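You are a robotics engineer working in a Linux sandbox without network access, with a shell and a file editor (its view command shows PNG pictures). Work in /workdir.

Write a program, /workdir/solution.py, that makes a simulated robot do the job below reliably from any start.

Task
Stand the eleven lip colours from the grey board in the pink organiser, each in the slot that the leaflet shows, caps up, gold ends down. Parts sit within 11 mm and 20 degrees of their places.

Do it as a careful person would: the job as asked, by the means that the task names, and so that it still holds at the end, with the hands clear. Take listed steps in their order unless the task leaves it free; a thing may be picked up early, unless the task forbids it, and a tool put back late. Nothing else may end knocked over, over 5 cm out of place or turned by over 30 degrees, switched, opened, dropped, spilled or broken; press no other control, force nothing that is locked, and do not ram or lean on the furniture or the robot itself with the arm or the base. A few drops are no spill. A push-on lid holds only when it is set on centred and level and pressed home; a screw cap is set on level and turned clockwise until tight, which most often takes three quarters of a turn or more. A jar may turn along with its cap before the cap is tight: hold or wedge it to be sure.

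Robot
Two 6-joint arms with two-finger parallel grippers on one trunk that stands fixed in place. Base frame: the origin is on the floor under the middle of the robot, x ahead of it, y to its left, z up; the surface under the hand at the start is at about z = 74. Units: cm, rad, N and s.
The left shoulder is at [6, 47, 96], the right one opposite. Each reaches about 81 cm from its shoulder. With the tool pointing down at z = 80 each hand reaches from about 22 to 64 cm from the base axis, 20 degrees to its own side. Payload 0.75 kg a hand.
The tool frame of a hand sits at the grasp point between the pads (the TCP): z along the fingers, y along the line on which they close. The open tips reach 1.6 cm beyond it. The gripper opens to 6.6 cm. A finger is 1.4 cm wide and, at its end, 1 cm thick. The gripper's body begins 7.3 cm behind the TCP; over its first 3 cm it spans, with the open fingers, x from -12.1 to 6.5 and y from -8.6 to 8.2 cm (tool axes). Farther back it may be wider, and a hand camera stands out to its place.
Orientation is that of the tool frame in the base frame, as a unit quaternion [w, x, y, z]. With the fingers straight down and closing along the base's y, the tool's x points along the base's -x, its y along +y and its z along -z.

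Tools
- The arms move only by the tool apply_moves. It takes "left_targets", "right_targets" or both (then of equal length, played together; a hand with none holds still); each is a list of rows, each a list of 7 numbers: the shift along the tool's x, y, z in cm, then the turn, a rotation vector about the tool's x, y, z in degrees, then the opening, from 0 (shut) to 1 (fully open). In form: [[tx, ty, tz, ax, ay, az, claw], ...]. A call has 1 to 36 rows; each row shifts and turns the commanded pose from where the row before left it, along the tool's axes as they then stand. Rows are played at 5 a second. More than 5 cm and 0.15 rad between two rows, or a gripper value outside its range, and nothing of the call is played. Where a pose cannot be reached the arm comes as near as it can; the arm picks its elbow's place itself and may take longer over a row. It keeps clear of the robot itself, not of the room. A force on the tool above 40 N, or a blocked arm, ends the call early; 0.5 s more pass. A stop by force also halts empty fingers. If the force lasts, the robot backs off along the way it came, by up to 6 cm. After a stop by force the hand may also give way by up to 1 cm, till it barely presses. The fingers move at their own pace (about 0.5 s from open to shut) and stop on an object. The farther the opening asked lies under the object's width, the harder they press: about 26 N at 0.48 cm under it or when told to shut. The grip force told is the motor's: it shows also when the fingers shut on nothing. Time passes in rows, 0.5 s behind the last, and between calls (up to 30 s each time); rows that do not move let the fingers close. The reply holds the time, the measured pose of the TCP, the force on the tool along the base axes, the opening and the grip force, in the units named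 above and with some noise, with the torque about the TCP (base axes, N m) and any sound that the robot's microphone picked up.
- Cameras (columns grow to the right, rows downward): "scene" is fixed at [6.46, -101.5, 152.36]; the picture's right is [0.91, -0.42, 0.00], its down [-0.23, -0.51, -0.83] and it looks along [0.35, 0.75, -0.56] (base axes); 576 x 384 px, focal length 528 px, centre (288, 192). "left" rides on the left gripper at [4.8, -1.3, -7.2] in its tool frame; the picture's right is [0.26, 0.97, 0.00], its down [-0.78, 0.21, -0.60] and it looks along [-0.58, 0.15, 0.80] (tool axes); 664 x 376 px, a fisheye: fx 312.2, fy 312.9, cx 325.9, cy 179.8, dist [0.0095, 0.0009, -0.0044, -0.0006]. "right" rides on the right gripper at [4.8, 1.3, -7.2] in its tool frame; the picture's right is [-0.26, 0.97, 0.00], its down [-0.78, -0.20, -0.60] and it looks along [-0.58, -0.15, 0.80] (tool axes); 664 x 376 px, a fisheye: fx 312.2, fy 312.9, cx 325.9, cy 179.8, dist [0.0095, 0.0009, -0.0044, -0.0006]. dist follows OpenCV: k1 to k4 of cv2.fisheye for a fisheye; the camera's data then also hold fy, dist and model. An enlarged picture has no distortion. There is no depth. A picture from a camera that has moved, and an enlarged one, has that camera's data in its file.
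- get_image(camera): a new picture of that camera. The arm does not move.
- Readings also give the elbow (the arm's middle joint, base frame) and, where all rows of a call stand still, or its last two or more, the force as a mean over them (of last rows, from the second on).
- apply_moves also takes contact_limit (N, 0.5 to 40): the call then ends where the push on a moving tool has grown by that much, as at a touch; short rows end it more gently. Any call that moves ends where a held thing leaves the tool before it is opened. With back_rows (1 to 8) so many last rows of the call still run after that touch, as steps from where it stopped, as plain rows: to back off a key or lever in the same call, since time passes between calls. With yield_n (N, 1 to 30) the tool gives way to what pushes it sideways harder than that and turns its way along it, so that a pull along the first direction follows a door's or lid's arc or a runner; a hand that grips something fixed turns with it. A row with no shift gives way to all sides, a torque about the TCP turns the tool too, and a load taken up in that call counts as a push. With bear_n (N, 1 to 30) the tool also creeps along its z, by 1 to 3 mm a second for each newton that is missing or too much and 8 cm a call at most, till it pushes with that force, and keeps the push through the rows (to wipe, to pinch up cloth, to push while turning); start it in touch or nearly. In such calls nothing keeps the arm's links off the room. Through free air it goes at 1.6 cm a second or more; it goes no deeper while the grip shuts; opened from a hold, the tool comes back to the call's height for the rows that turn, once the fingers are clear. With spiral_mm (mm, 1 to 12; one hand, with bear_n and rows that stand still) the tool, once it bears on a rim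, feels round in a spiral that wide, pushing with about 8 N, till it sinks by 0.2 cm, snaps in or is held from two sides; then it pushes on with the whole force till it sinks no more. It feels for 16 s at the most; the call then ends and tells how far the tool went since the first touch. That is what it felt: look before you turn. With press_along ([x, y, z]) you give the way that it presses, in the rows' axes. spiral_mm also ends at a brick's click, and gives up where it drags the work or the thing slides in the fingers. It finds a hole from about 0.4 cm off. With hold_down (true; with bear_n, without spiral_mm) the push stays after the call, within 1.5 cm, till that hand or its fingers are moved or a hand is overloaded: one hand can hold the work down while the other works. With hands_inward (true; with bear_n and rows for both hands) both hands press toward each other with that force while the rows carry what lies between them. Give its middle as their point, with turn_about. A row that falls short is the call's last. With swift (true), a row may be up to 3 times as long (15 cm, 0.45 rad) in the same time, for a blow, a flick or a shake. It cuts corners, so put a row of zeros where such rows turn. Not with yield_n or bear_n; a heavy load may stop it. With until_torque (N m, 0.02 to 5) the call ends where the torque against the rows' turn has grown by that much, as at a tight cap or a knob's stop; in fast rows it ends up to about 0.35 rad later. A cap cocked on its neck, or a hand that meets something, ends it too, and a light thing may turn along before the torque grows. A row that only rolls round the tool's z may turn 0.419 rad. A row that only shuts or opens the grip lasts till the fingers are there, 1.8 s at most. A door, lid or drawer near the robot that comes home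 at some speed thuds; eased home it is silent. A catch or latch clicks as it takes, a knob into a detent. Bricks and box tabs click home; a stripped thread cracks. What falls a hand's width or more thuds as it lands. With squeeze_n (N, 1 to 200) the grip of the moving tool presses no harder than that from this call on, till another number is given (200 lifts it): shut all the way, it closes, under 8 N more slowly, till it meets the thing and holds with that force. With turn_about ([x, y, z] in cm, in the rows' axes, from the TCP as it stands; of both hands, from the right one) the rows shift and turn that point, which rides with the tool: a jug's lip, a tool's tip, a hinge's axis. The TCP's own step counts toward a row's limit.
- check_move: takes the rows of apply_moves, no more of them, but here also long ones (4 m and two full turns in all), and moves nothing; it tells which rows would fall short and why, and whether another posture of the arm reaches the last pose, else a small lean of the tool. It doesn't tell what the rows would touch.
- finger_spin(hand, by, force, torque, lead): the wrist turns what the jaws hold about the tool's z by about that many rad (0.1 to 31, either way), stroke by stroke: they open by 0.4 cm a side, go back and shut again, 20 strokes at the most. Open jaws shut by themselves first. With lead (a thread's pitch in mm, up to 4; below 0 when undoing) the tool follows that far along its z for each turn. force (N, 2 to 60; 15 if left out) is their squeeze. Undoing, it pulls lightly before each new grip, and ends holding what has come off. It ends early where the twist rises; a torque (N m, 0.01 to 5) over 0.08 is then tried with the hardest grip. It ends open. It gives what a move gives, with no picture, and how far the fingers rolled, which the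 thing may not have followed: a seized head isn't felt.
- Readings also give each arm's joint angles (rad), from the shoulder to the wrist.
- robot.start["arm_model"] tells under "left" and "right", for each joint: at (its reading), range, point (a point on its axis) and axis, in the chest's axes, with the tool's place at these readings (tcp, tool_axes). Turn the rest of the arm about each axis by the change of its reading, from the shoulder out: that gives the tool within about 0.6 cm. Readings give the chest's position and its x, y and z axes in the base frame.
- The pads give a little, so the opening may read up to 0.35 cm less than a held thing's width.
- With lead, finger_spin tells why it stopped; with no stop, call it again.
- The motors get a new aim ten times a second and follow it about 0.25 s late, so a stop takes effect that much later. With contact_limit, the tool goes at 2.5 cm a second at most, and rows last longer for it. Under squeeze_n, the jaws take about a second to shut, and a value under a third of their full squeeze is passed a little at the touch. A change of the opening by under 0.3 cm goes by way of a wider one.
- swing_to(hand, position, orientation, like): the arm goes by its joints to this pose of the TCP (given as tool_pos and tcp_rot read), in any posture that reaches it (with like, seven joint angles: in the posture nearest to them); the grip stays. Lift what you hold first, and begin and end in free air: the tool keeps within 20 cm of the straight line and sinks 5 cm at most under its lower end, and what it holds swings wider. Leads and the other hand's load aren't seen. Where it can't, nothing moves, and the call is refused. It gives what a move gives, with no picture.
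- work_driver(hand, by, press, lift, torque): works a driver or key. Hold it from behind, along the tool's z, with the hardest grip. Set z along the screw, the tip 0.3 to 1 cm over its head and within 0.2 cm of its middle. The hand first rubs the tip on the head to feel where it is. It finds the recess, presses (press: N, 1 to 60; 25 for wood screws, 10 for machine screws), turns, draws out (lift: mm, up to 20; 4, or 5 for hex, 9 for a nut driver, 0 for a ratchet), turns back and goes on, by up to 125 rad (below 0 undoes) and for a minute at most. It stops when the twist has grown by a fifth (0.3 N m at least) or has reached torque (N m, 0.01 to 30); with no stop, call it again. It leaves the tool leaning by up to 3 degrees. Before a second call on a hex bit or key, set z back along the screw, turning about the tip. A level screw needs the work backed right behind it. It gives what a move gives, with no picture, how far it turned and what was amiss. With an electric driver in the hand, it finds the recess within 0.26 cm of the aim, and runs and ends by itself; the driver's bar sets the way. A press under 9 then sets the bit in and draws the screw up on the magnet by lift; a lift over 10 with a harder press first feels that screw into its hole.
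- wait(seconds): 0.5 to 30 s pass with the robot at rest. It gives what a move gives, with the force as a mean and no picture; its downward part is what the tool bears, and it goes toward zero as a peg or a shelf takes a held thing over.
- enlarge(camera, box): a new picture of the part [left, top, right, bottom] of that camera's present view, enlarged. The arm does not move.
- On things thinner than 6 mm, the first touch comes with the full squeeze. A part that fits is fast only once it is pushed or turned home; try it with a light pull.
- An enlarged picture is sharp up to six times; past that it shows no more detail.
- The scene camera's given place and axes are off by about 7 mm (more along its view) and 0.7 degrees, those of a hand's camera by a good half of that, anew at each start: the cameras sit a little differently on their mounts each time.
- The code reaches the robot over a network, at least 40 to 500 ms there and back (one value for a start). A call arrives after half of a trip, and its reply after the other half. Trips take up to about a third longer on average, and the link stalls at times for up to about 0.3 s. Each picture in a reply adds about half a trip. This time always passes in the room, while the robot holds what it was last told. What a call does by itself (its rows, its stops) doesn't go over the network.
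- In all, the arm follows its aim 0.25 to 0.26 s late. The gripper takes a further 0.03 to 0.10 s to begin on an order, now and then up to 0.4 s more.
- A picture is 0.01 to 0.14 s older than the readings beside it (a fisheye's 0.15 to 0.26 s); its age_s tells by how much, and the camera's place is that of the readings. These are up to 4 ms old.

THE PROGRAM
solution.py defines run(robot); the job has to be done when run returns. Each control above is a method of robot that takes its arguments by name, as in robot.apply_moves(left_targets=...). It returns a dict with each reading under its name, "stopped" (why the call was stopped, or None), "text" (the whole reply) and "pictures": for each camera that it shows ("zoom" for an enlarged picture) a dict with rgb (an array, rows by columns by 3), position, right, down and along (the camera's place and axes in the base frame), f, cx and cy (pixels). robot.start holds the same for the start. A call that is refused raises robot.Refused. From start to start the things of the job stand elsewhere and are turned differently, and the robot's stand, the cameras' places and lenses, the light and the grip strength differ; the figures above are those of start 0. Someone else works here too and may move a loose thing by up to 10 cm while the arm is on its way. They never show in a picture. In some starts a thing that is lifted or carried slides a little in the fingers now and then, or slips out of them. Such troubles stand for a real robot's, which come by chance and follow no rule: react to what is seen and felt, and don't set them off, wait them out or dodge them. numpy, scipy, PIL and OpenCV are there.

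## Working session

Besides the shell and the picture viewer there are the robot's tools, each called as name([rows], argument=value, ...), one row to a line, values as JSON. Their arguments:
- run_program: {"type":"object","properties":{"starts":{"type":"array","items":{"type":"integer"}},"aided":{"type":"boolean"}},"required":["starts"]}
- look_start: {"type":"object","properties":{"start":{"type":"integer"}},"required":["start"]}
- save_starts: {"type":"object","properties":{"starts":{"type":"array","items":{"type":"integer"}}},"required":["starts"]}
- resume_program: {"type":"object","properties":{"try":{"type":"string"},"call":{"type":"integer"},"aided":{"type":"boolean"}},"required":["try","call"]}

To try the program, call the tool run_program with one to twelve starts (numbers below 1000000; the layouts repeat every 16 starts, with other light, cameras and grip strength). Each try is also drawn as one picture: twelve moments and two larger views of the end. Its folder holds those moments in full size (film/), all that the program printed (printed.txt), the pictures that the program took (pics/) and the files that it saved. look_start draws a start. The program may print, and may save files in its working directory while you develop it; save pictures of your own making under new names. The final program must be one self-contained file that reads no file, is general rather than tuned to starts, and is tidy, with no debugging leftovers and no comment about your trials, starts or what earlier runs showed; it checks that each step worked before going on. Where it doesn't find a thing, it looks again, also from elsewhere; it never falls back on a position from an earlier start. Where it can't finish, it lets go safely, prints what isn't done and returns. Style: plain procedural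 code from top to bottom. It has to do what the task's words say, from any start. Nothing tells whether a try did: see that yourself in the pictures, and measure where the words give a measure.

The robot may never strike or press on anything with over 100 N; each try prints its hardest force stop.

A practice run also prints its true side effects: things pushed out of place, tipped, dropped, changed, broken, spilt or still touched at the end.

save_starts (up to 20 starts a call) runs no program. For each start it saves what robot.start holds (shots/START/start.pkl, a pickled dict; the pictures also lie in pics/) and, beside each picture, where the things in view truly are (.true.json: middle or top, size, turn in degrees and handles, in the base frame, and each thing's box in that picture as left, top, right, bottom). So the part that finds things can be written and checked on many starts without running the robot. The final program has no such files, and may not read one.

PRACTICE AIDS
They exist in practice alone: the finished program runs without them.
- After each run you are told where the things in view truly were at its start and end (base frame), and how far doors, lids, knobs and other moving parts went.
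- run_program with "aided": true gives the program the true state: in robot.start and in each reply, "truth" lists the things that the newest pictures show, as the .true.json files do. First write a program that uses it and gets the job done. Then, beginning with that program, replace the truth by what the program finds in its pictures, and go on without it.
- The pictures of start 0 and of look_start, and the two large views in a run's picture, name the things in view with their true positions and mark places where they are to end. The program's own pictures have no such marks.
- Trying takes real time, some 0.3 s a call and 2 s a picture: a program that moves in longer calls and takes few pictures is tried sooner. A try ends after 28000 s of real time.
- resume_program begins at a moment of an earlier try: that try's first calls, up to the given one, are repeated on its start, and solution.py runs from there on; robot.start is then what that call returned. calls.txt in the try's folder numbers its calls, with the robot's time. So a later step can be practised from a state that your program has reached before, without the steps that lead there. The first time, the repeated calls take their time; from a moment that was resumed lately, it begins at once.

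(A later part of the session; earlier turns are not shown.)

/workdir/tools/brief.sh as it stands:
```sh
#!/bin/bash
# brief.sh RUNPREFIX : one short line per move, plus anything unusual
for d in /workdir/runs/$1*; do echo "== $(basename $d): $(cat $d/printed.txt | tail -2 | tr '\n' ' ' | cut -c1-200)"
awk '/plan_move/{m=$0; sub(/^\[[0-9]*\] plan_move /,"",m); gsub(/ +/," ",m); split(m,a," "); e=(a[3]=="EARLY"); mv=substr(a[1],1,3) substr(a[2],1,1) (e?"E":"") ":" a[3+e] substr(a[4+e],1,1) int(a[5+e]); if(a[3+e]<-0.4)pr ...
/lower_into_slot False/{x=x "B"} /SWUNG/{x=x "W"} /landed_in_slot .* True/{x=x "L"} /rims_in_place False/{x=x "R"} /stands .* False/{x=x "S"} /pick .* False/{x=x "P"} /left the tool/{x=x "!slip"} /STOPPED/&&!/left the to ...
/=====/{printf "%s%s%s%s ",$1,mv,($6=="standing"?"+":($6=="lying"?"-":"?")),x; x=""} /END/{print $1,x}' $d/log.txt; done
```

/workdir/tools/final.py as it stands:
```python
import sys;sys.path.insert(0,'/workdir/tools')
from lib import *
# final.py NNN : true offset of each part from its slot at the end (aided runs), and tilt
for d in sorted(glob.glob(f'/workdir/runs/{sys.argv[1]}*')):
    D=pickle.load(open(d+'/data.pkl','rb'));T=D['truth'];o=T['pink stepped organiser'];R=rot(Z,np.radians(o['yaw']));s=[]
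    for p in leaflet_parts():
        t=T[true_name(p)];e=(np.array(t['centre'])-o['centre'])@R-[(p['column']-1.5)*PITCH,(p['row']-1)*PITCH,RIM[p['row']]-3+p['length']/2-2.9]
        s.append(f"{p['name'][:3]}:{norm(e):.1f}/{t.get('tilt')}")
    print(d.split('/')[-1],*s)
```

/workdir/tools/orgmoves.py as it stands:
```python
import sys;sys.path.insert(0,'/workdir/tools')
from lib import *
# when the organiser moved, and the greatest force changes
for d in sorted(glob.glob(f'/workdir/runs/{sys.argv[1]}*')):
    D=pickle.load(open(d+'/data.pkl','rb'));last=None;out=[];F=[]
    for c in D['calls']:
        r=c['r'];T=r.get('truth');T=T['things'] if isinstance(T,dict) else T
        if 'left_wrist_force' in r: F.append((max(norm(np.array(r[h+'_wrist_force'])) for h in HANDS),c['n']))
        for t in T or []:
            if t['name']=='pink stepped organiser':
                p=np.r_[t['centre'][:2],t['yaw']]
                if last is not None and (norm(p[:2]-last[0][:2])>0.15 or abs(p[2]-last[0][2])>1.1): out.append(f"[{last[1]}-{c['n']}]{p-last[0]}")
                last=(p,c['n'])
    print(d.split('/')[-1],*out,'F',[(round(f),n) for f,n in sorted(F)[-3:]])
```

run_program(starts=[162,178,172,173,174,175,176,177,179,180,181,182], aided=true)

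```text
start 162: the program ran to its end; ended at 1121 s after 561 calls; force stops 0; side effects: none; picture: runs/028_start162/film.png
truly, at the start (base frame, cm): pink stepped organiser middle [44.4, -7.2, 77.7], turned -42.0 degrees; red lip gloss middle [43.0, -27.2, 75.7], turned -97.0 degrees; yellow lip gloss middle [56.7, 14.4, 75.7], turned -84.0 degrees; purple lip gloss middle [42.9, 3.0, 75.7], turned 81.0 degrees; green lip gloss middle [56.3, -21.6, 75.7], turned 94.0 degrees; blue lip tint middle [55.5, -33.2, 75.7], turned -101.0 degrees; orange lip tint middle [42.7, 14.8, 75.7], turned -101.0 degrees; pink lip tint middle [56.9, 2.6, 75.7], turned -93.0 degrees; teal lip tint middle [41.9, -21.2, 75.7], turned -80.0 degrees; black lipstick middle [43.2, 8.8, 75.8], turned -86.0 degrees; white lipstick middle [41.3, -33.5, 75.8], turned 77.0 degrees; brown lipstick middle [56.4, 8.4, 75.8], turned 100.0 degrees; grey felt board middle [49.3, -9.3, 74.4], turned -91.0 degrees; lilac t-shirt middle [59.8, 39.8, 78.8]; white washing basket middle [57.5, 39.0, 78.5], turned 180.0 degrees
truly, at the end (base frame, cm): pink stepped organiser middle [44.3, -7.1, 77.7], turned -42.0 degrees; red lip gloss middle [42.9, -2.5, 82.9], turned -85.0 degrees; yellow lip gloss middle [45.2, -4.0, 82.9], turned -74.0 degrees; purple lip gloss middle [47.2, -6.1, 82.9], turned -72.0 degrees; green lip gloss middle [49.3, -7.8, 82.9], turned 179.0 degrees; blue lip tint middle [41.3, -4.3, 80.8], turned -55.0 degrees; orange lip tint middle [43.4, -6.0, 80.8], turned -132.0 degrees; pink lip tint middle [45.5, -8.1, 80.8], turned -31.0 degrees; teal lip tint middle [47.3, -9.8, 80.8], turned 40.0 degrees; black lipstick middle [39.5, -6.5, 78.9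], turned -72.0 degrees; white lipstick middle [41.4, -8.3, 78.9], turned 6.0 degrees; brown lipstick middle [45.4, -11.9, 78.9], turned -19.0 degrees
All eleven lip colours stand in their slots.

start 178: the program ran to its end; ended at 960 s after 447 calls; force stops 0; side effects: none; picture: runs/028_start178/film.png
truly, at the start (base frame, cm): pink stepped organiser middle [44.4, -7.2, 77.7], turned -42.0 degrees; red lip gloss middle [43.0, -27.2, 75.7], turned -97.0 degrees; yellow lip gloss middle [56.7, 14.4, 75.7], turned -84.0 degrees; purple lip gloss middle [42.9, 3.0, 75.7], turned 81.0 degrees; green lip gloss middle [56.3, -21.6, 75.7], turned 94.0 degrees; blue lip tint middle [55.5, -33.2, 75.7], turned -101.0 degrees; orange lip tint middle [42.7, 14.8, 75.7], turned -101.0 degrees; pink lip tint middle [56.9, 2.6, 75.7], turned -93.0 degrees; teal lip tint middle [41.9, -21.2, 75.7], turned -80.0 degrees; black lipstick middle [43.2, 8.8, 75.8], turned -86.0 degrees; white lipstick middle [41.3, -33.5, 75.8], turned 77.0 degrees; brown lipstick middle [56.4, 8.4, 75.8], turned 100.0 degrees; grey felt board middle [49.3, -9.3, 74.4], turned -91.0 degrees
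truly, at the end (base frame, cm): pink stepped organiser middle [44.4, -7.1, 77.7], turned -42.0 degrees; red lip gloss middle [43.3, -2.4, 82.9], turned -73.0 degrees; yellow lip gloss middle [45.6, -4.2, 82.9], turned -82.0 degrees; purple lip gloss middle [47.0, -5.8, 82.9], turned -84.0 degrees; green lip gloss middle [49.1, -7.6, 82.9], turned -21.0 degrees; blue lip tint middle [41.6, -4.4, 80.8], turned -133.0 degrees; orange lip tint middle [43.6, -6.2, 80.8], turned -124.0 degrees; pink lip tint middle [45.3, -8.0, 80.8], turned 29.0 degrees; teal lip tint middle [47.4, -9.8, 80.8], turned -34.0 degrees; black lipstick middle [39.6, -6.4, 78.9], turned -79.0 degrees; white lipstick middle [41.7, -8.3, 78.9], turned -73.0 degrees; brown lipstick middle [45.5, -11.7, 78.9], turned -25.0 degrees
All eleven lip colours stand in their slots.

start 172: the program ran to its end; ended at 824 s after 402 calls; force stops 0; side effects: none; picture: runs/028_start172/film.png
truly, at the start (base frame, cm): pink stepped organiser middle [51.2, -6.9, 77.7], turned 172.0 degrees; red lip gloss middle [38.0, -25.7, 75.7], turned -93.0 degrees; yellow lip gloss middle [49.1, 16.6, 75.7], turned -80.0 degrees; purple lip gloss middle [36.0, 4.4, 75.7], turned 85.0 degrees; green lip gloss middle [50.9, -19.4, 75.7], turned 98.0 degrees; blue lip tint middle [50.8, -31.0, 75.7], turned -97.0 degrees; orange lip tint middle [35.1, 16.2, 75.7], turned -97.0 degrees; pink lip tint middle [50.0, 4.8, 75.7], turned -89.0 degrees; teal lip tint middle [36.5, -19.8, 75.7], turned -76.0 degrees; black lipstick middle [36.0, 10.2, 75.8], turned -82.0 degrees; white lipstick middle [36.7, -32.1, 75.8], turned 81.0 degrees; brown lipstick middle [49.2, 10.6, 75.8], turned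 104.0 degrees; lilac t-shirt middle [54.8, 39.8, 78.8]; white washing basket middle [52.5, 39.0, 78.5], turned 180.0 degrees; grey felt board middle [43.2, -7.5, 74.4], turned -87.0 degrees
truly, at the end (base frame, cm): pink stepped organiser middle [51.2, -6.9, 77.7], turned 172.0 degrees; red lip gloss middle [54.9, -10.1, 82.9], turned -106.0 degrees; yellow lip gloss middle [52.3, -9.7, 82.9], turned -105.0 degrees; purple lip gloss middle [49.6, -9.4, 82.9], turned -119.0 degrees; green lip gloss middle [46.8, -9.1, 82.9], turned -117.0 degrees; blue lip tint middle [55.0, -7.7, 80.8], turned -104.0 degrees; orange lip tint middle [52.5, -7.4, 80.8], turned 178.0 degrees; pink lip tint middle [50.0, -6.9, 80.8], turned 171.0 degrees; teal lip tint middle [47.2, -6.6, 80.8], turned -98.0 degrees; black lipstick middle [55.6, -4.9, 78.9], turned -157.0 degrees; white lipstick middle [52.9, -4.5, 78.9], turned -147.0 degrees; brown lipstick middle [47.5, -3.7, 78.9], turned 174.0 degrees; white washing basket middle [52.5, 39.0, 78.5], turned 180.0 degrees; lilac t-shirt middle [54.8, 39.8, 78.8]; folded lilac t-shirt middle [46.9, -58.4, 76.9], turned -89.0 degrees
All eleven lip colours stand in their slots.

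start 173: the program ran to its end; ended at 1022 s after 491 calls; force stops 0; side effects: none; picture: runs/028_start173/film.png
truly, at the start (base frame, cm): pink stepped organiser middle [43.0, -7.9, 77.7], turned -21.0 degrees; red lip gloss middle [46.6, -27.3, 75.7], turned -98.0 degrees; yellow lip gloss middle [60.7, 14.1, 75.7], turned -85.0 degrees; purple lip gloss middle [46.8, 2.9, 75.7], turned 80.0 degrees; green lip gloss middle [60.0, -21.9, 75.7], turned 93.0 degrees; blue lip tint middle [59.1, -33.5, 75.7], turned -102.0 degrees; orange lip tint middle [46.7, 14.7, 75.7], turned -102.0 degrees; pink lip tint middle [60.8, 2.3, 75.7], turned -94.0 degrees; teal lip tint middle [45.6, -21.3, 75.7], turned -81.0 degrees; black lipstick middle [47.2, 8.7, 75.8], turned -87.0 degrees; white lipstick middle [44.9, -33.6, 75.8], turned 76.0 degrees; brown lipstick middle [60.4, 8.1, 75.8], turned 99.0 degrees; grey felt board middle [53.1, -9.5, 74.4], turned -92.0 degrees; white washing basket middle [62.5, 39.0, 78.5], turned 180.0 degrees; lilac t-shirt middle [64.8, 39.8, 78.8]
truly, at the end (base frame, cm): pink stepped organiser middle [43.1, -7.9, 77.7], turned -20.0 degrees; red lip gloss middle [40.2, -4.2, 82.9], turned -10.0 degrees; yellow lip gloss middle [42.7, -4.9, 82.9], turned 19.0 degrees; purple lip gloss middle [45.3, -5.8, 82.9], turned -2.0 degrees; green lip gloss middle [48.0, -6.7, 82.9], turned 17.0 degrees; blue lip tint middle [39.3, -6.2, 80.8], turned -111.0 degrees; orange lip tint middle [42.0, -7.2, 80.8], turned -18.0 degrees; pink lip tint middle [44.4, -8.2, 80.8], turned -16.0 degrees; teal lip tint middle [47.1, -9.1, 80.8], turned -19.0 degrees; black lipstick middle [38.4, -9.2, 78.9], turned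 -13.0 degrees; white lipstick middle [40.9, -9.9, 78.9], turned 30.0 degrees; brown lipstick middle [45.9, -11.8, 78.9], turned -8.0 degrees
All eleven lip colours stand in their slots.

start 174: the program ran to its end; ended at 974 s after 430 calls; force stops 0; side effects: none; picture: runs/028_start174/film.png
truly, at the start (base frame, cm): pink stepped organiser middle [39.0, -6.7, 77.7], turned -112.0 degrees; red lip gloss middle [40.6, -27.2, 75.7], turned -99.0 degrees; yellow lip gloss middle [55.9, 13.8, 75.7], turned -86.0 degrees; purple lip gloss middle [41.7, 3.0, 75.7], turned 79.0 degrees; green lip gloss middle [54.1, -22.1, 75.7], turned 92.0 degrees; blue lip tint middle [52.9, -33.7, 75.7], turned -103.0 degrees; orange lip tint middle [41.9, 14.8, 75.7], turned -103.0 degrees; pink lip tint middle [55.6, 2.0, 75.7], turned -95.0 degrees; teal lip tint middle [39.8, -21.2, 75.7], turned -82.0 degrees; black lipstick middle [42.2, 8.7, 75.8], turned -88.0 degrees; white lipstick middle [38.7, -33.4, 75.8], turned 75.0 degrees; brown lipstick middle [55.4, 7.8, 75.8], turned 98.0 degrees; lilac t-shirt middle [59.8, 39.8, 78.8]; white washing basket middle [57.5, 39.0, 78.5], turned 180.0 degrees; grey felt board middle [47.6, -9.6, 74.4], turned -93.0 degrees
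truly, at the end (base frame, cm): pink stepped organiser middle [39.1, -6.7, 77.7], turned -112.0 degrees; red lip gloss middle [43.1, -3.8, 82.9], turned -112.0 degrees; yellow lip gloss middle [42.1, -6.2, 82.9], turned -70.0 degrees; purple lip gloss middle [41.1, -8.8, 82.9], turned -84.0 degrees; green lip gloss middle [40.0, -11.4, 82.9], turned -71.0 degrees; blue lip tint middle [40.7, -2.9, 80.8], turned 158.0 degrees; orange lip tint middle [39.6, -5.4, 80.8], turned -111.0 degrees; pink lip tint middle [38.6, -7.9, 80.8], turned -111.0 degrees; teal lip tint middle [37.7, -10.4, 80.8], turned -111.0 degrees; black lipstick middle [38.1, -1.9, 78.9], turned -114.0 degrees; white lipstick middle [37.1, -4.4, 78.9], turned -72.0 degrees; brown lipstick middle [35.0, -9.4, 78.9], turned -133.0 degrees
All eleven lip colours stand in their slots.

start 175: the program ran to its end; ended at 1104 s after 473 calls; force stops 0; side effects: none; picture: runs/028_start175/film.png
truly, at the start (base frame, cm): pink stepped organiser middle [39.6, 1.0, 77.7], turned -5.0 degrees; red lip gloss middle [41.2, -14.2, 75.7], turned -96.0 degrees; yellow lip gloss middle [54.1, 27.6, 75.7], turned -83.0 degrees; purple lip gloss middle [40.5, 16.0, 75.7], turned 82.0 degrees; green lip gloss middle [54.4, -8.4, 75.7], turned 95.0 degrees; blue lip tint middle [53.8, -20.0, 75.7], turned -100.0 degrees; orange lip tint middle [40.1, 27.8, 75.7], turned -100.0 degrees; pink lip tint middle [54.5, 15.8, 75.7], turned -92.0 degrees; teal lip tint middle [40.0, -8.2, 75.7], turned -79.0 degrees; black lipstick middle [40.7, 21.8, 75.8], turned -85.0 degrees; white lipstick middle [39.6, -20.5, 75.8], turned 78.0 degrees; brown lipstick middle [53.9, 21.6, 75.8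], turned 101.0 degrees; grey felt board middle [47.1, 3.8, 74.4], turned -90.0 degrees; lilac t-shirt middle [59.8, 49.8, 78.8]; white washing basket middle [57.5, 49.0, 78.5], turned 180.0 degrees
truly, at the end (base frame, cm): pink stepped organiser middle [39.5, 1.0, 77.7], turned -5.0 degrees; red lip gloss middle [35.7, 3.9, 82.9], turned -53.0 degrees; yellow lip gloss middle [38.4, 3.9, 82.9], turned -61.0 degrees; purple lip gloss middle [41.3, 3.7, 82.9], turned -74.0 degrees; green lip gloss middle [43.8, 3.4, 82.9], turned -8.0 degrees; blue lip tint middle [35.5, 1.5, 80.8], turned -99.0 degrees; orange lip tint middle [38.1, 1.2, 80.8], turned -6.0 degrees; pink lip tint middle [40.9, 1.0, 80.8], turned -2.0 degrees; teal lip tint middle [43.6, 0.7, 80.8], turned -10.0 degrees; black lipstick middle [35.3, -1.3, 78.9], turned 4.0 degrees; white lipstick middle [37.9, -1.5, 78.9], turned 34.0 degrees; brown lipstick middle [43.2, -1.9, 78.9], turned -5.0 degrees; folded lilac t-shirt middle [51.9, -48.4, 76.9], turned -89.0 degrees
All eleven lip colours stand in their slots.

start 176: the program ran to its end; ended at 1129 s after 486 calls; force stops 0; side effects: none; picture: runs/028_start176/film.png
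truly, at the start (base frame, cm): pink stepped organiser middle [53.5, -7.5, 77.7], turned -164.0 degrees; red lip gloss middle [36.8, -26.1, 75.7], turned -98.0 degrees; yellow lip gloss middle [51.0, 15.3, 75.7], turned -85.0 degrees; purple lip gloss middle [37.1, 4.1, 75.7], turned 80.0 degrees; green lip gloss middle [50.2, -20.7, 75.7], turned 93.0 degrees; blue lip tint middle [49.3, -32.3, 75.7], turned -102.0 degrees; orange lip tint middle [37.0, 15.9, 75.7], turned -102.0 degrees; pink lip tint middle [51.1, 3.5, 75.7], turned -94.0 degrees; teal lip tint middle [35.8, -20.1, 75.7], turned -81.0 degrees; black lipstick middle [37.4, 9.9, 75.8], turned -87.0 degrees; white lipstick middle [35.0, -32.4, 75.8], turned 76.0 degrees; brown lipstick middle [50.6, 9.3, 75.8], turned 99.0 degrees; grey felt board middle [43.3, -8.3, 74.4], turned -92.0 degrees; lilac t-shirt middle [54.8, 39.8, 78.8]
truly, at the end (base frame, cm): pink stepped organiser middle [53.5, -7.5, 77.7], turned -164.0 degrees; red lip gloss middle [58.1, -8.7, 82.9], turned -93.0 degrees; yellow lip gloss middle [55.7, -9.7, 82.9], turned -104.0 degrees; purple lip gloss middle [52.9, -10.5, 82.9], turned -22.0 degrees; green lip gloss middle [50.3, -11.2, 82.9], turned -126.0 degrees; blue lip tint middle [57.3, -6.4, 80.8], turned -166.0 degrees; orange lip tint middle [54.9, -7.3, 80.8], turned -170.0 degrees; pink lip tint middle [52.2, -7.9, 80.8], turned -165.0 degrees; teal lip tint middle [49.6, -8.7, 80.8], turned -73.0 degrees; black lipstick middle [56.8, -3.9, 78.9], turned -166.0 degrees; white lipstick middle [54.0, -4.6, 78.9], turned -101.0 degrees; brown lipstick middle [48.8, -6.0, 78.9], turned -176.0 degrees; white washing basket middle [52.5, 39.0, 78.5], turned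 180.0 degrees; lilac t-shirt middle [54.8, 39.8, 78.8]; folded lilac t-shirt middle [46.9, -58.4, 76.9], turned -89.0 degrees; folded lilac t-shirt middle [48.6, -57.9, 74.9], turned -91.0 degrees
All eleven lip colours stand in their slots.

start 177: the program ran to its end; ended at 884 s after 415 calls; force stops 0; side effects: none; picture: runs/028_start177/film.png
truly, at the start (base frame, cm): pink stepped organiser middle [32.2, -8.4, 77.7], turned 2.0 degrees; red lip gloss middle [36.8, -30.3, 75.7], turned -100.0 degrees; yellow lip gloss middle [53.0, 10.4, 75.7], turned -87.0 degrees; purple lip gloss middle [38.5, -0.2, 75.7], turned 78.0 degrees; green lip gloss middle [50.4, -25.5, 75.7], turned 91.0 degrees; blue lip tint middle [48.9, -37.1, 75.7], turned -104.0 degrees; orange lip tint middle [39.0, 11.6, 75.7], turned -104.0 degrees; pink lip tint middle [52.5, -1.4, 75.7], turned -96.0 degrees; teal lip tint middle [36.1, -24.2, 75.7], turned -83.0 degrees; black lipstick middle [39.2, 5.6, 75.8], turned -89.0 degrees; white lipstick middle [34.7, -36.5, 75.8], turned 74.0 degrees; brown lipstick middle [52.3, 4.4, 75.8], turned 97.0 degrees; grey felt board middle [44.2, -12.8, 74.4], turned -94.0 degrees; lilac t-shirt middle [54.8, 34.8, 78.8]; white washing basket middle [52.5, 34.0, 78.5], turned 180.0 degrees
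truly, at the end (base frame, cm): pink stepped organiser middle [32.1, -8.2, 77.7], turned 0.0 degrees; red lip gloss middle [27.9, -5.3, 82.9], turned -1.0 degrees; yellow lip gloss middle [30.6, -5.5, 82.9], turned 20.0 degrees; purple lip gloss middle [33.3, -5.5, 82.9], turned 40.0 degrees; green lip gloss middle [36.0, -5.4, 82.9], turned 39.0 degrees; blue lip tint middle [28.2, -8.0, 80.8], turned -1.0 degrees; orange lip tint middle [30.8, -8.1, 80.8], turned 0.0 degrees; pink lip tint middle [33.5, -8.2, 80.8], turned 2.0 degrees; teal lip tint middle [36.2, -7.9, 80.8], turned 2.0 degrees; black lipstick middle [28.0, -10.9, 78.9], turned -3.0 degrees; white lipstick middle [30.7, -11.0, 78.9], turned 42.0 degrees; brown lipstick middle [36.2, -10.8, 78.9], turned 1.0 degrees; lilac t-shirt middle [54.8, 34.8, 78.8]; white washing basket middle [52.5, 34.0, 78.5], turned 180.0 degrees
All eleven lip colours stand in their slots.

start 179: the program ran to its end; ended at 1065 s after 431 calls; force stops 0; side effects: none; picture: runs/028_start179/film.png
truly, at the start (base frame, cm): pink stepped organiser middle [53.2, -1.9, 77.7], turned 1.0 degrees; red lip gloss middle [38.0, -17.5, 75.7], turned -96.0 degrees; yellow lip gloss middle [50.8, 24.4, 75.7], turned -83.0 degrees; purple lip gloss middle [37.3, 12.7, 75.7], turned 82.0 degrees; green lip gloss middle [51.2, -11.6, 75.7], turned 95.0 degrees; blue lip tint middle [50.7, -23.2, 75.7], turned -100.0 degrees; orange lip tint middle [36.8, 24.5, 75.7], turned -100.0 degrees; pink lip tint middle [51.3, 12.6, 75.7], turned -92.0 degrees; teal lip tint middle [36.8, -11.5, 75.7], turned -79.0 degrees; black lipstick middle [37.4, 18.5, 75.8], turned -85.0 degrees; white lipstick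 middle [36.5, -23.8, 75.8], turned 78.0 degrees; brown lipstick middle [50.6, 18.4, 75.8], turned 101.0 degrees; grey felt board middle [43.9, 0.5, 74.4], turned -90.0 degrees; lilac t-shirt middle [54.8, 49.8, 78.8]; white washing basket middle [52.5, 49.0, 78.5], turned 180.0 degrees; organiser leaflet middle [74.9, 8.4, 87.3], turned -101.0 degrees
truly, at the end (base frame, cm): pink stepped organiser middle [53.2, -1.9, 77.7], turned 1.0 degrees; red lip gloss middle [49.2, 0.9, 82.9], turned -68.0 degrees; yellow lip gloss middle [51.9, 1.0, 82.9], turned -77.0 degrees; purple lip gloss middle [54.7, 0.7, 82.9], turned -97.0 degrees; green lip gloss middle [57.1, 0.6, 82.9], turned -17.0 degrees; blue lip tint middle [49.2, -1.8, 80.8], turned -89.0 degrees; orange lip tint middle [51.8, -1.9, 80.8], turned -6.0 degrees; pink lip tint middle [54.5, -1.8, 80.8], turned -7.0 degrees; teal lip tint middle [57.1, -1.9, 80.8], turned -4.0 degrees; black lipstick middle [49.3, -4.6, 78.9], turned -80.0 degrees; white lipstick middle [51.9, -4.7, 78.9], turned 1.0 degrees; brown lipstick middle [57.3, -4.6, 78.9], turned -8.0 degrees; folded lilac t-shirt middle [46.9, -48.4, 76.9], turned -89.0 degrees; folded lilac t-shirt middle [48.6, -47.9, 74.9], turned -91.0 degrees; white washing basket middle [52.5, 49.0, 78.5], turned 180.0 degrees; lilac t-shirt middle [54.8, 49.8, 78.8]
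All eleven lip colours stand in their slots.

start 180: the program ran to its end; ended at 1117 s after 501 calls; force stops 0; side effects: none; picture: runs/028_start180/film.png
truly, at the start (base frame, cm): pink stepped organiser middle [41.8, -0.5, 77.7], turned 133.0 degrees; red lip gloss middle [42.7, -21.1, 75.7], turned -98.0 degrees; yellow lip gloss middle [57.4, 20.1, 75.7], turned -85.0 degrees; purple lip gloss middle [43.3, 9.1, 75.7], turned 80.0 degrees; green lip gloss middle [56.1, -15.9, 75.7], turned 93.0 degrees; blue lip tint middle [55.0, -27.4, 75.7], turned -102.0 degrees; orange lip tint middle [43.4, 20.9, 75.7], turned -102.0 degrees; pink lip tint middle [57.3, 8.3, 75.7], turned -94.0 degrees; teal lip tint middle [41.7, -15.1, 75.7], turned -81.0 degrees; black lipstick middle [43.8, 14.9, 75.8], turned -87.0 degrees; white lipstick middle [40.8, -27.3, 75.8], turned 76.0 degrees; brown lipstick middle [57.0, 14.1, 75.8], turned 99.0 degrees; grey felt board middle [49.4, -3.4, 74.4], turned -92.0 degrees; lilac t-shirt middle [59.8, 44.8, 78.8]; white washing basket middle [57.5, 44.0, 78.5], turned 180.0 degrees
truly, at the end (base frame, cm): pink stepped organiser middle [41.7, -0.4, 77.7], turned 132.0 degrees; red lip gloss middle [42.6, -5.1, 82.9], turned 33.0 degrees; yellow lip gloss middle [40.6, -3.0, 82.9], turned -109.0 degrees; purple lip gloss middle [38.7, -0.9, 82.9], turned -178.0 degrees; green lip gloss middle [37.0, 0.7, 82.9], turned -98.0 degrees; blue lip tint middle [44.0, -3.4, 80.8], turned -139.0 degrees; orange lip tint middle [42.4, -1.6, 80.8], turned -147.0 degrees; pink lip tint middle [40.7, 0.8, 80.8], turned 132.0 degrees; teal lip tint middle [39.0, 2.7, 80.8], turned 134.0 degrees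; black lipstick middle [46.3, -1.6, 78.9], turned 174.0 degrees; white lipstick middle [44.6, 0.4, 78.9], turned 173.0 degrees; brown lipstick middle [41.1, 4.5, 78.9], turned 138.0 degrees
All eleven lip colours stand in their slots.

start 181: the program ran to its end; ended at 1038 s after 506 calls; force stops 0; side effects: none; picture: runs/028_start181/film.png
truly, at the start (base frame, cm): pink stepped organiser middle [41.9, -1.2, 77.7], turned 32.0 degrees; red lip gloss middle [48.1, -20.2, 75.7], turned -94.0 degrees; yellow lip gloss middle [59.6, 22.1, 75.7], turned -81.0 degrees; purple lip gloss middle [46.4, 10.0, 75.7], turned 84.0 degrees; green lip gloss middle [61.1, -13.9, 75.7], turned 97.0 degrees; blue lip tint middle [60.9, -25.5, 75.7], turned -98.0 degrees; orange lip tint middle [45.6, 21.7, 75.7], turned -98.0 degrees; pink lip tint middle [60.4, 10.3, 75.7], turned -90.0 degrees; teal lip tint middle [46.7, -14.2, 75.7], turned -77.0 degrees; black lipstick middle [46.4, 15.8, 75.8], turned -83.0 degrees; white lipstick middle [46.7, -26.6, 75.8], turned 80.0 degrees; brown lipstick middle [59.6, 16.1, 75.8], turned 103.0 degrees; grey felt board middle [53.4, -2.0, 74.4], turned -88.0 degrees; white washing basket middle [62.5, 44.0, 78.5], turned 180.0 degrees; lilac t-shirt middle [64.8, 44.8, 78.8]
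truly, at the end (base frame, cm): pink stepped organiser middle [41.9, -1.2, 77.7], turned 32.0 degrees; red lip gloss middle [37.1, -1.0, 82.9], turned -56.0 degrees; yellow lip gloss middle [39.3, 0.5, 82.9], turned 3.0 degrees; purple lip gloss middle [41.6, 1.8, 82.9], turned -76.0 degrees; green lip gloss middle [44.0, 3.1, 82.9], turned 20.0 degrees; blue lip tint middle [38.5, -3.3, 80.8], turned -67.0 degrees; orange lip tint middle [40.5, -2.0, 80.8], turned 35.0 degrees; pink lip tint middle [43.0, -0.4, 80.8], turned 33.0 degrees; teal lip tint middle [45.2, 0.8, 80.8], turned 27.0 degrees; black lipstick middle [39.9, -5.6, 78.9], turned -7.0 degrees; white lipstick middle [42.2, -4.2, 78.9], turned 33.0 degrees; brown lipstick middle [46.8, -1.3, 78.9], turned 21.0 degrees
All eleven lip colours stand in their slots.

start 182: the program ran to its end; ended at 937 s after 452 calls; force stops 0; side effects: none; picture: runs/028_start182/film.png
truly, at the start (base frame, cm): pink stepped organiser middle [46.3, -10.7, 77.7], turned -150.0 degrees; red lip gloss middle [37.1, -31.0, 75.7], turned -93.0 degrees; yellow lip gloss middle [48.0, 11.3, 75.7], turned -80.0 degrees; purple lip gloss middle [35.0, -0.9, 75.7], turned 85.0 degrees; green lip gloss middle [50.0, -24.6, 75.7], turned 98.0 degrees; blue lip tint middle [49.9, -36.2, 75.7], turned -97.0 degrees; orange lip tint middle [34.0, 10.9, 75.7], turned -97.0 degrees; pink lip tint middle [49.0, -0.4, 75.7], turned -89.0 degrees; teal lip tint middle [35.6, -25.1, 75.7], turned -76.0 degrees; black lipstick middle [34.9, 4.9, 75.8], turned -82.0 degrees; white lipstick middle [35.8, -37.4, 75.8], turned 81.0 degrees; brown lipstick middle [48.1, 5.3, 75.8], turned 104.0 degrees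; grey felt board middle [42.2, -12.8, 74.4], turned -87.0 degrees; lilac t-shirt middle [54.8, 34.8, 78.8]; white washing basket middle [52.5, 34.0, 78.5], turned 180.0 degrees
truly, at the end (base frame, cm): pink stepped organiser middle [46.4, -10.6, 77.7], turned -149.0 degrees; red lip gloss middle [51.2, -11.0, 82.9], turned -120.0 degrees; yellow lip gloss middle [48.9, -12.3, 82.9], turned -106.0 degrees; purple lip gloss middle [46.7, -13.7, 82.9], turned -111.0 degrees; green lip gloss middle [44.4, -15.1, 82.9], turned -111.0 degrees; blue lip tint middle [49.9, -8.4, 80.8], turned -155.0 degrees; orange lip tint middle [47.6, -10.1, 80.8], turned -156.0 degrees; pink lip tint middle [45.2, -11.3, 80.8], turned -159.0 degrees; teal lip tint middle [42.8, -12.6, 80.8], turned -141.0 degrees; black lipstick middle [48.3, -6.2, 78.9], turned -57.0 degrees; white lipstick middle [46.1, -7.6, 78.9], turned -109.0 degrees; brown lipstick middle [41.6, -10.4, 78.9], turned -138.0 degrees; lilac t-shirt middle [54.8, 34.8, 78.8]; white washing basket middle [52.5, 34.0, 78.5], turned 180.0 degrees
All eleven lip colours stand in their slots.
```

```bash
cd /workdir && ls runs | tail -20 && wc -l src/* solution.py
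```

```text
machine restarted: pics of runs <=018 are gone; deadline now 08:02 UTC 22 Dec
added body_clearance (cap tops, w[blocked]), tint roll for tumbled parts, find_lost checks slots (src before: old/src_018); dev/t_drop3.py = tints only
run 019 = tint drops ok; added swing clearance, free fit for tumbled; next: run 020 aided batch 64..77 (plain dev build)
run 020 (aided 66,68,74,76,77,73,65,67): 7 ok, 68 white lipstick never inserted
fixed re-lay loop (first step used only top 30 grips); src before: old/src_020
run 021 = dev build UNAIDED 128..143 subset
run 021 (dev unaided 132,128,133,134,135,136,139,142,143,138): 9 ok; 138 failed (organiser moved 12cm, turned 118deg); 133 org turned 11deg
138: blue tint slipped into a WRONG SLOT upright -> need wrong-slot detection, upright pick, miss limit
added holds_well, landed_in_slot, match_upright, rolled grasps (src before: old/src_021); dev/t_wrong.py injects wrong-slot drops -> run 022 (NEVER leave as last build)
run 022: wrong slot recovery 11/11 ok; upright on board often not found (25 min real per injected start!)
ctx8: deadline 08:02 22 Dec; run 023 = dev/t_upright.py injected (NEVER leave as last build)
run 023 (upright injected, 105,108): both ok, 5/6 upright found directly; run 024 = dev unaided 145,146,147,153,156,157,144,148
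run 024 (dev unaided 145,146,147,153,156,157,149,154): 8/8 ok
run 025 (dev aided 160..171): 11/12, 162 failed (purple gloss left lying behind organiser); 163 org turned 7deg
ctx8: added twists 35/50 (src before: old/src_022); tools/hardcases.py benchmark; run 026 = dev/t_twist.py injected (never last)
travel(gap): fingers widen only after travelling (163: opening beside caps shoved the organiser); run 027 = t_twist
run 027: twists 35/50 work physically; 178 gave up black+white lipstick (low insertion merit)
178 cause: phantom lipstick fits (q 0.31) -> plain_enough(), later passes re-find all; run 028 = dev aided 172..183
025_start170
025_start171
026_start178
026_start183
026_start188
027_start178
027_start183
027_start188
028_start162
028_start172
028_start173
028_start174
028_start175
028_start176
028_start177
028_start178
028_start179
028_start180
028_start181
028_start182
   118 src/a_kin.py
   214 src/b_parts.py
   178 src/c_move.py
   134 src/d_cam.py
   244 src/e_org.py
    94 src/f_rod.py
   248 src/f_scan.py
   203 src/g_plan.py
   315 src/i_skill.py
   128 src/y_start.py
  1963 solution.py
  3839 total
```

```bash
cd /workdir && tools/brief.sh 028 2>&1 | tail -40; python tools/final.py 028 2>&1 | tail -30; python tools/orgmoves.py 028 2>&1 | tail -20
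```

```text
== 028_start162: All eleven lip colours stand in their slots. 
[63]greg:0.96r65?!slip [89]greg:0.96r65+/ [106]pintE:0.01l60- [131]purg:0.98r55+ [139]yelg:0.38l120?P [160]yelg:0.38l120-!slip [177]yelg:0.64r120- [194]yelg:0.84r90- [218]yelg:0.98r55+ [244]redg:0.98r55+ [259]blut:0.64r90- [284]blut:0.71r65+ [298]orat:0.34l75- [324]orat:0.41l45+ [353]pint:0.11l60-^ [368]pint:0.35r60- [394]pint:0.53r55+ [422]teat:0.61r65+ [436]blal:0.89l90- [463]blal:0.98r55+ [487]whil:0.81r55+ [502]brol:0.83l60- [528]brol:0.98r55+ [561] S^
== 028_start172: All eleven lip colours stand in their slots. 
[79]redg:0.96r55+ [95]yelg:0.83l75- [118]yelg:0.96r55+ [146]purg:0.96r55+ [168]greg:0.94r65+ [193]teat:0.68r75+ [208]pint:0.57l75- [232]pint:0.66l55+ [259]orat:0.37l55+ [275]blut:0.13r90- [300]blut:0.2l45+ [324]blal:0.96l55+ [338]whil:0.77r90- [363]whil:0.86l45+ [386]brol:0.99l55+ [402] 
== 028_start173: All eleven lip colours stand in their slots. 
[56]redg:0.97r65?P [75]redg:0.9r90-// [98]redg:0.98r55+ [114]yelg:0.37l45- [143]yelg:0.82r55+ [167]purg:0.92r45+ [191]greg:0.96r65+ [216]teat:0.83r65+ [231]pint:0.27l45- [244]pint:0.56l45- [272]pint:0.75r55+ [286]orat:0.42l90- [300]orat:0.56l45- [325]orat:0.74r55+ [340]blut:0.69r90- [363]blut:0.77r55+ [378]blal:0.84l90- [402]blal:0.98r55+ [425]whil:0.81r55+ [439]brol:0.78l45- [463]brol:0.89r45+ [491] ^
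== 028_start174: All eleven lip colours stand in their slots. 
[76]redg:0.99r55+ [80]yelg:0.62l60?P [98]yelg:0.32l105-// [111]yelg:0.59l60- [135]yelg:0.98r55+ [157]purg:0.87r45+ [179]greg:0.96r65+ [202]teat:0.98r55+ [217]pint:0.55l120- [243]pint:0.64r45+ [257]orat:0.59l120- [283]orat:0.68l45+ [300]blut:0.6r120- [325]blut:0.74l55+ [339]blal:0.91l90- [364]blal:0.99l55+ [389]whil:0.97r55+ [414]brol:0.97l65+ [430] 
== 028_start175: All eleven lip colours stand in their slots. 
[89]greg:0.99r55+ [114]purg:0.96l55+ [131]yelg:0.79l120- [156]yelg:0.93r55+ [181]redg:0.92r75+ [195]teat:0.9r90- [219]teat:0.99r55+ [235]pint:0.63l120- [259]pint:0.73r45+ [274]orat:0.55l60- [299]orat:0.73r55+ [315]blut:0.6r90- [339]blut:0.67r75+ [354]blal:0.8l120- [379]blal:0.94r45+ [405]whil:0.92r45+ [419]brol:0.71l45- [445]brol:0.93r65+ [473] ^
== 028_start176: All eleven lip colours stand in their slots. 
[79]redg:0.97r55+/ [109]yelg:0.81l60- [134]yelg:0.78l105- [162]yelg:0.82r90- [182]yelg:0.8r90- [203]yelg:0.97r55+ [206]purg:0.97r55?/P [237]purg:0.97r55+/ [262]greg:0.94r65+ [276]blut:0.8r90- [303]blut:0.91l65+ [329]orat:0.54l55+ [343]pint:0.67l75- [367]pint:0.77l55+ [393]teat:0.73r55+ [397]blal:0.8l55-P [419]blal:0.75l65+ [446]whil:0.74r55+ [470]brol:0.98l55+ [486] 
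== 028_start177: All eleven lip colours stand in their slots. 
[76]redg:0.98r55+ [91]yelg:0.69l60- [115]yelg:0.98r55+ [129]purg:0.78r90- [151]purg:0.98r55+ [175]greg:0.92r75+ [202]teat:0.97r65+ [216]pint:0.58l60- [243]pint:0.67r45+ [258]orat:0.5l120- [286]orat:0.71r45+ [312]blut:0.73r55+ [326]blal:0.9l90- [353]blal:0.99r55+ [377]whil:0.92r65+ [400]brol:0.91r45+ [415] 
== 028_start178: All eleven lip colours stand in their slots. 
[75]greg:0.96r65+ pintE:-0.73l60(giveup) [101]purg:0.97r55+ [116]yelg:0.58l60- [141]yelg:0.89r55+ [166]redg:0.98r55+ [190]teat:0.8r65+ [205]pint:0.12l45- [221]pint:0.41r60- [245]pint:0.55r45+ [260]orat:0.43l75- [286]orat:0.5l55+ [301]blut:0.65r90- [324]blut:0.72r55+ [339]brol:0.64l60- [366]brol:0.81r55+ [392]whil:0.97r55+ [406]blal:0.89l90- [432]blal:0.97r55+ [447] 
== 028_start179: All eleven lip colours stand in their slots. 
[84]greg:0.97r65+ [110]purg:0.95l55+ [124]yelg:0.82l60- [150]yelg:0.96r55+ [175]redg:0.96r55+ [201]teat:0.86r65+ [204]pint:0.48l90?P [223]pint:0.49l75-/// [247]pint:0.54r45+ [262]orat:0.58l60- [287]orat:0.66r45+ [311]blut:0.67r75+ [325]brol:0.89l90- [352]brol:0.98r55+ [376]whil:0.99r55+ [390]blal:0.67l90- [416]blal:0.73r55+ [431] 
== 028_start180: All eleven lip colours stand in their slots. 
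[81]redg:0.94r65+ [96]yelg:0.63l60- [121]yelg:0.94r55+ [146]purg:0.97l55+ [170]greg:0.94r55+ [185]teat:0.74r45- [212]teat:0.93l45+ [228]pint:0.13l105- [253]pint:0.24l55+ [267]orat:0.12l105- [281]orat:0.19l45- [294]orat:0.19l45- [317]orat:0.19l45+ [331]blut:0.1r60- [356]blut:0.2l45+ [401]blal:0.63l65+^ [416]whil:0.71r120- [444]whil:0.87l45+ [485]brol:0.98l55+B [501] 
== 028_start181: All eleven lip colours stand in their slots. 
[79]greg:0.98r55+ [103]purg:0.95l55+ [117]yelg:0.76l60- [140]yelg:0.94r45+ [166]redg:0.92r75+ [180]teat:0.8r90- [202]teat:0.88r55+ [218]pint:0.56l60- [243]pint:0.64r45+ [257]orat:0.43l75- [264]orat:0.58l105?P [286]orat:0.49l75-!slip// [311]orat:0.72r45+ [327]blut:0.64r90- [351]blut:0.72r65+ [370]brol:0.63l75-// [383]brol:0.58l75- [396]brol:0.69l120- [423]brol:0.94r45+ [449]whil:0.98r55+ [463]blal:0.78l45- [491]blal:0.89r45+ [506] 
== 028_start182: All eleven lip colours stand in their slots. 
[79]redg:0.95r65+ [97]yelg:0.81l60- [123]yelg:0.97r55+ [148]purg:0.97r55+ [172]greg:0.92r75+ [196]teat:0.6r75+ [211]pint:0.38r75- [236]pint:0.48l45+ [255]orat:0.53l65-WW [281]orat:0.53l45+ [295]blut:0.55r75- [319]blut:0.65l45+ [323]blal:0.96l65?P [352]blal:0.75l65+/ [366]whil:0.73r90- [395]whil:0.81r55+ [437]brol:0.98r55+B [452] 
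028_start162 red:0.2/0 yel:0.2/0 pur:0.1/0 gre:0.2/0 blu:0.1/0 ora:0.2/0 pin:0.2/0 tea:0.0/0 bla:0.1/0 whi:0.1/0 bro:0.1/0
028_start172 red:0.1/0 yel:0.2/0 pur:0.1/0 gre:0.1/0 blu:0.3/0 ora:0.3/0 pin:0.2/0 tea:0.3/0 bla:0.1/0 whi:0.1/0 bro:0.1/0
028_start173 red:0.2/0 yel:0.1/0 pur:0.0/0 gre:0.2/0 blu:0.3/0 ora:0.3/0 pin:0.2/0 tea:0.3/0 bla:0.2/0 whi:0.1/0 bro:0.1/0
028_start174 red:0.2/0 yel:0.3/0 pur:0.2/0 gre:0.1/0 blu:0.1/0 ora:0.0/0 pin:0.1/0 tea:0.1/0 bla:0.1/0 whi:0.1/0 bro:0.1/0
028_start175 red:0.1/0 yel:0.1/0 pur:0.3/0 gre:0.1/0 blu:0.2/0 ora:0.1/0 pin:0.1/0 tea:0.1/0 bla:0.1/0 whi:0.1/0 bro:0.2/0
028_start176 red:0.3/0 yel:0.2/0 pur:0.1/0 gre:0.1/0 blu:0.1/0 ora:0.2/0 pin:0.0/0 tea:0.1/0 bla:0.2/0 whi:0.1/0 bro:0.1/0
028_start177 red:0.3/0 yel:0.1/0 pur:0.2/0 gre:0.2/0 blu:0.2/0 ora:0.1/0 pin:0.0/0 tea:0.3/0 bla:0.1/0 whi:0.1/0 bro:0.1/0
028_start178 red:0.1/0 yel:0.4/0 pur:0.3/0 gre:0.2/0 blu:0.2/0 ora:0.2/0 pin:0.1/0 tea:0.0/0 bla:0.1/0 whi:0.2/0 bro:0.2/0
028_start179 red:0.2/0 yel:0.2/0 pur:0.2/0 gre:0.3/0 blu:0.2/0 ora:0.1/0 pin:0.1/0 tea:0.2/0 bla:0.1/0 whi:0.1/0 bro:0.1/0
028_start180 red:0.2/0 yel:0.2/0 pur:0.3/0 gre:0.1/0 blu:0.4/0 ora:0.3/0 pin:0.2/0 tea:0.1/0 bla:0.1/0 whi:0.1/0 bro:0.1/0
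028_start181 red:0.1/0 yel:0.1/0 pur:0.0/0 gre:0.2/0 blu:0.1/0 ora:0.3/0 pin:0.1/0 tea:0.2/0 bla:0.1/0 whi:0.1/0 bro:0.1/0
028_start182 red:0.2/0 yel:0.1/0 pur:0.1/0 gre:0.1/0 blu:0.1/0 ora:0.2/0 pin:0.0/0 tea:0.2/0 bla:0.2/0 whi:0.1/0 bro:0.1/0
028_start162 F [(9, 345), (10, 103), (22, 348)]
028_start172 F [(8, 286), (8, 216), (9, 243)]
028_start173 F [(9, 120), (9, 192), (9, 253)]
028_start174 F [(9, 211), (10, 208), (10, 41)]
028_start175 F [(8, 19), (8, 417), (9, 44)]
028_start176 F [(18, 175), (18, 148), (19, 155)]
028_start177 F [(9, 308), (10, 126), (10, 127)]
028_start178 F [(9, 125), (10, 348), (12, 258)]
028_start179 F [(9, 397), (10, 294), (11, 43)]
028_start180 [141-142][-0.2  0.2 -1. ] F [(10, 414), (10, 363), (11, 367)]
028_start181 F [(10, 406), (10, 22), (11, 324)]
028_start182 F [(9, 22), (10, 13), (10, 333)]
```

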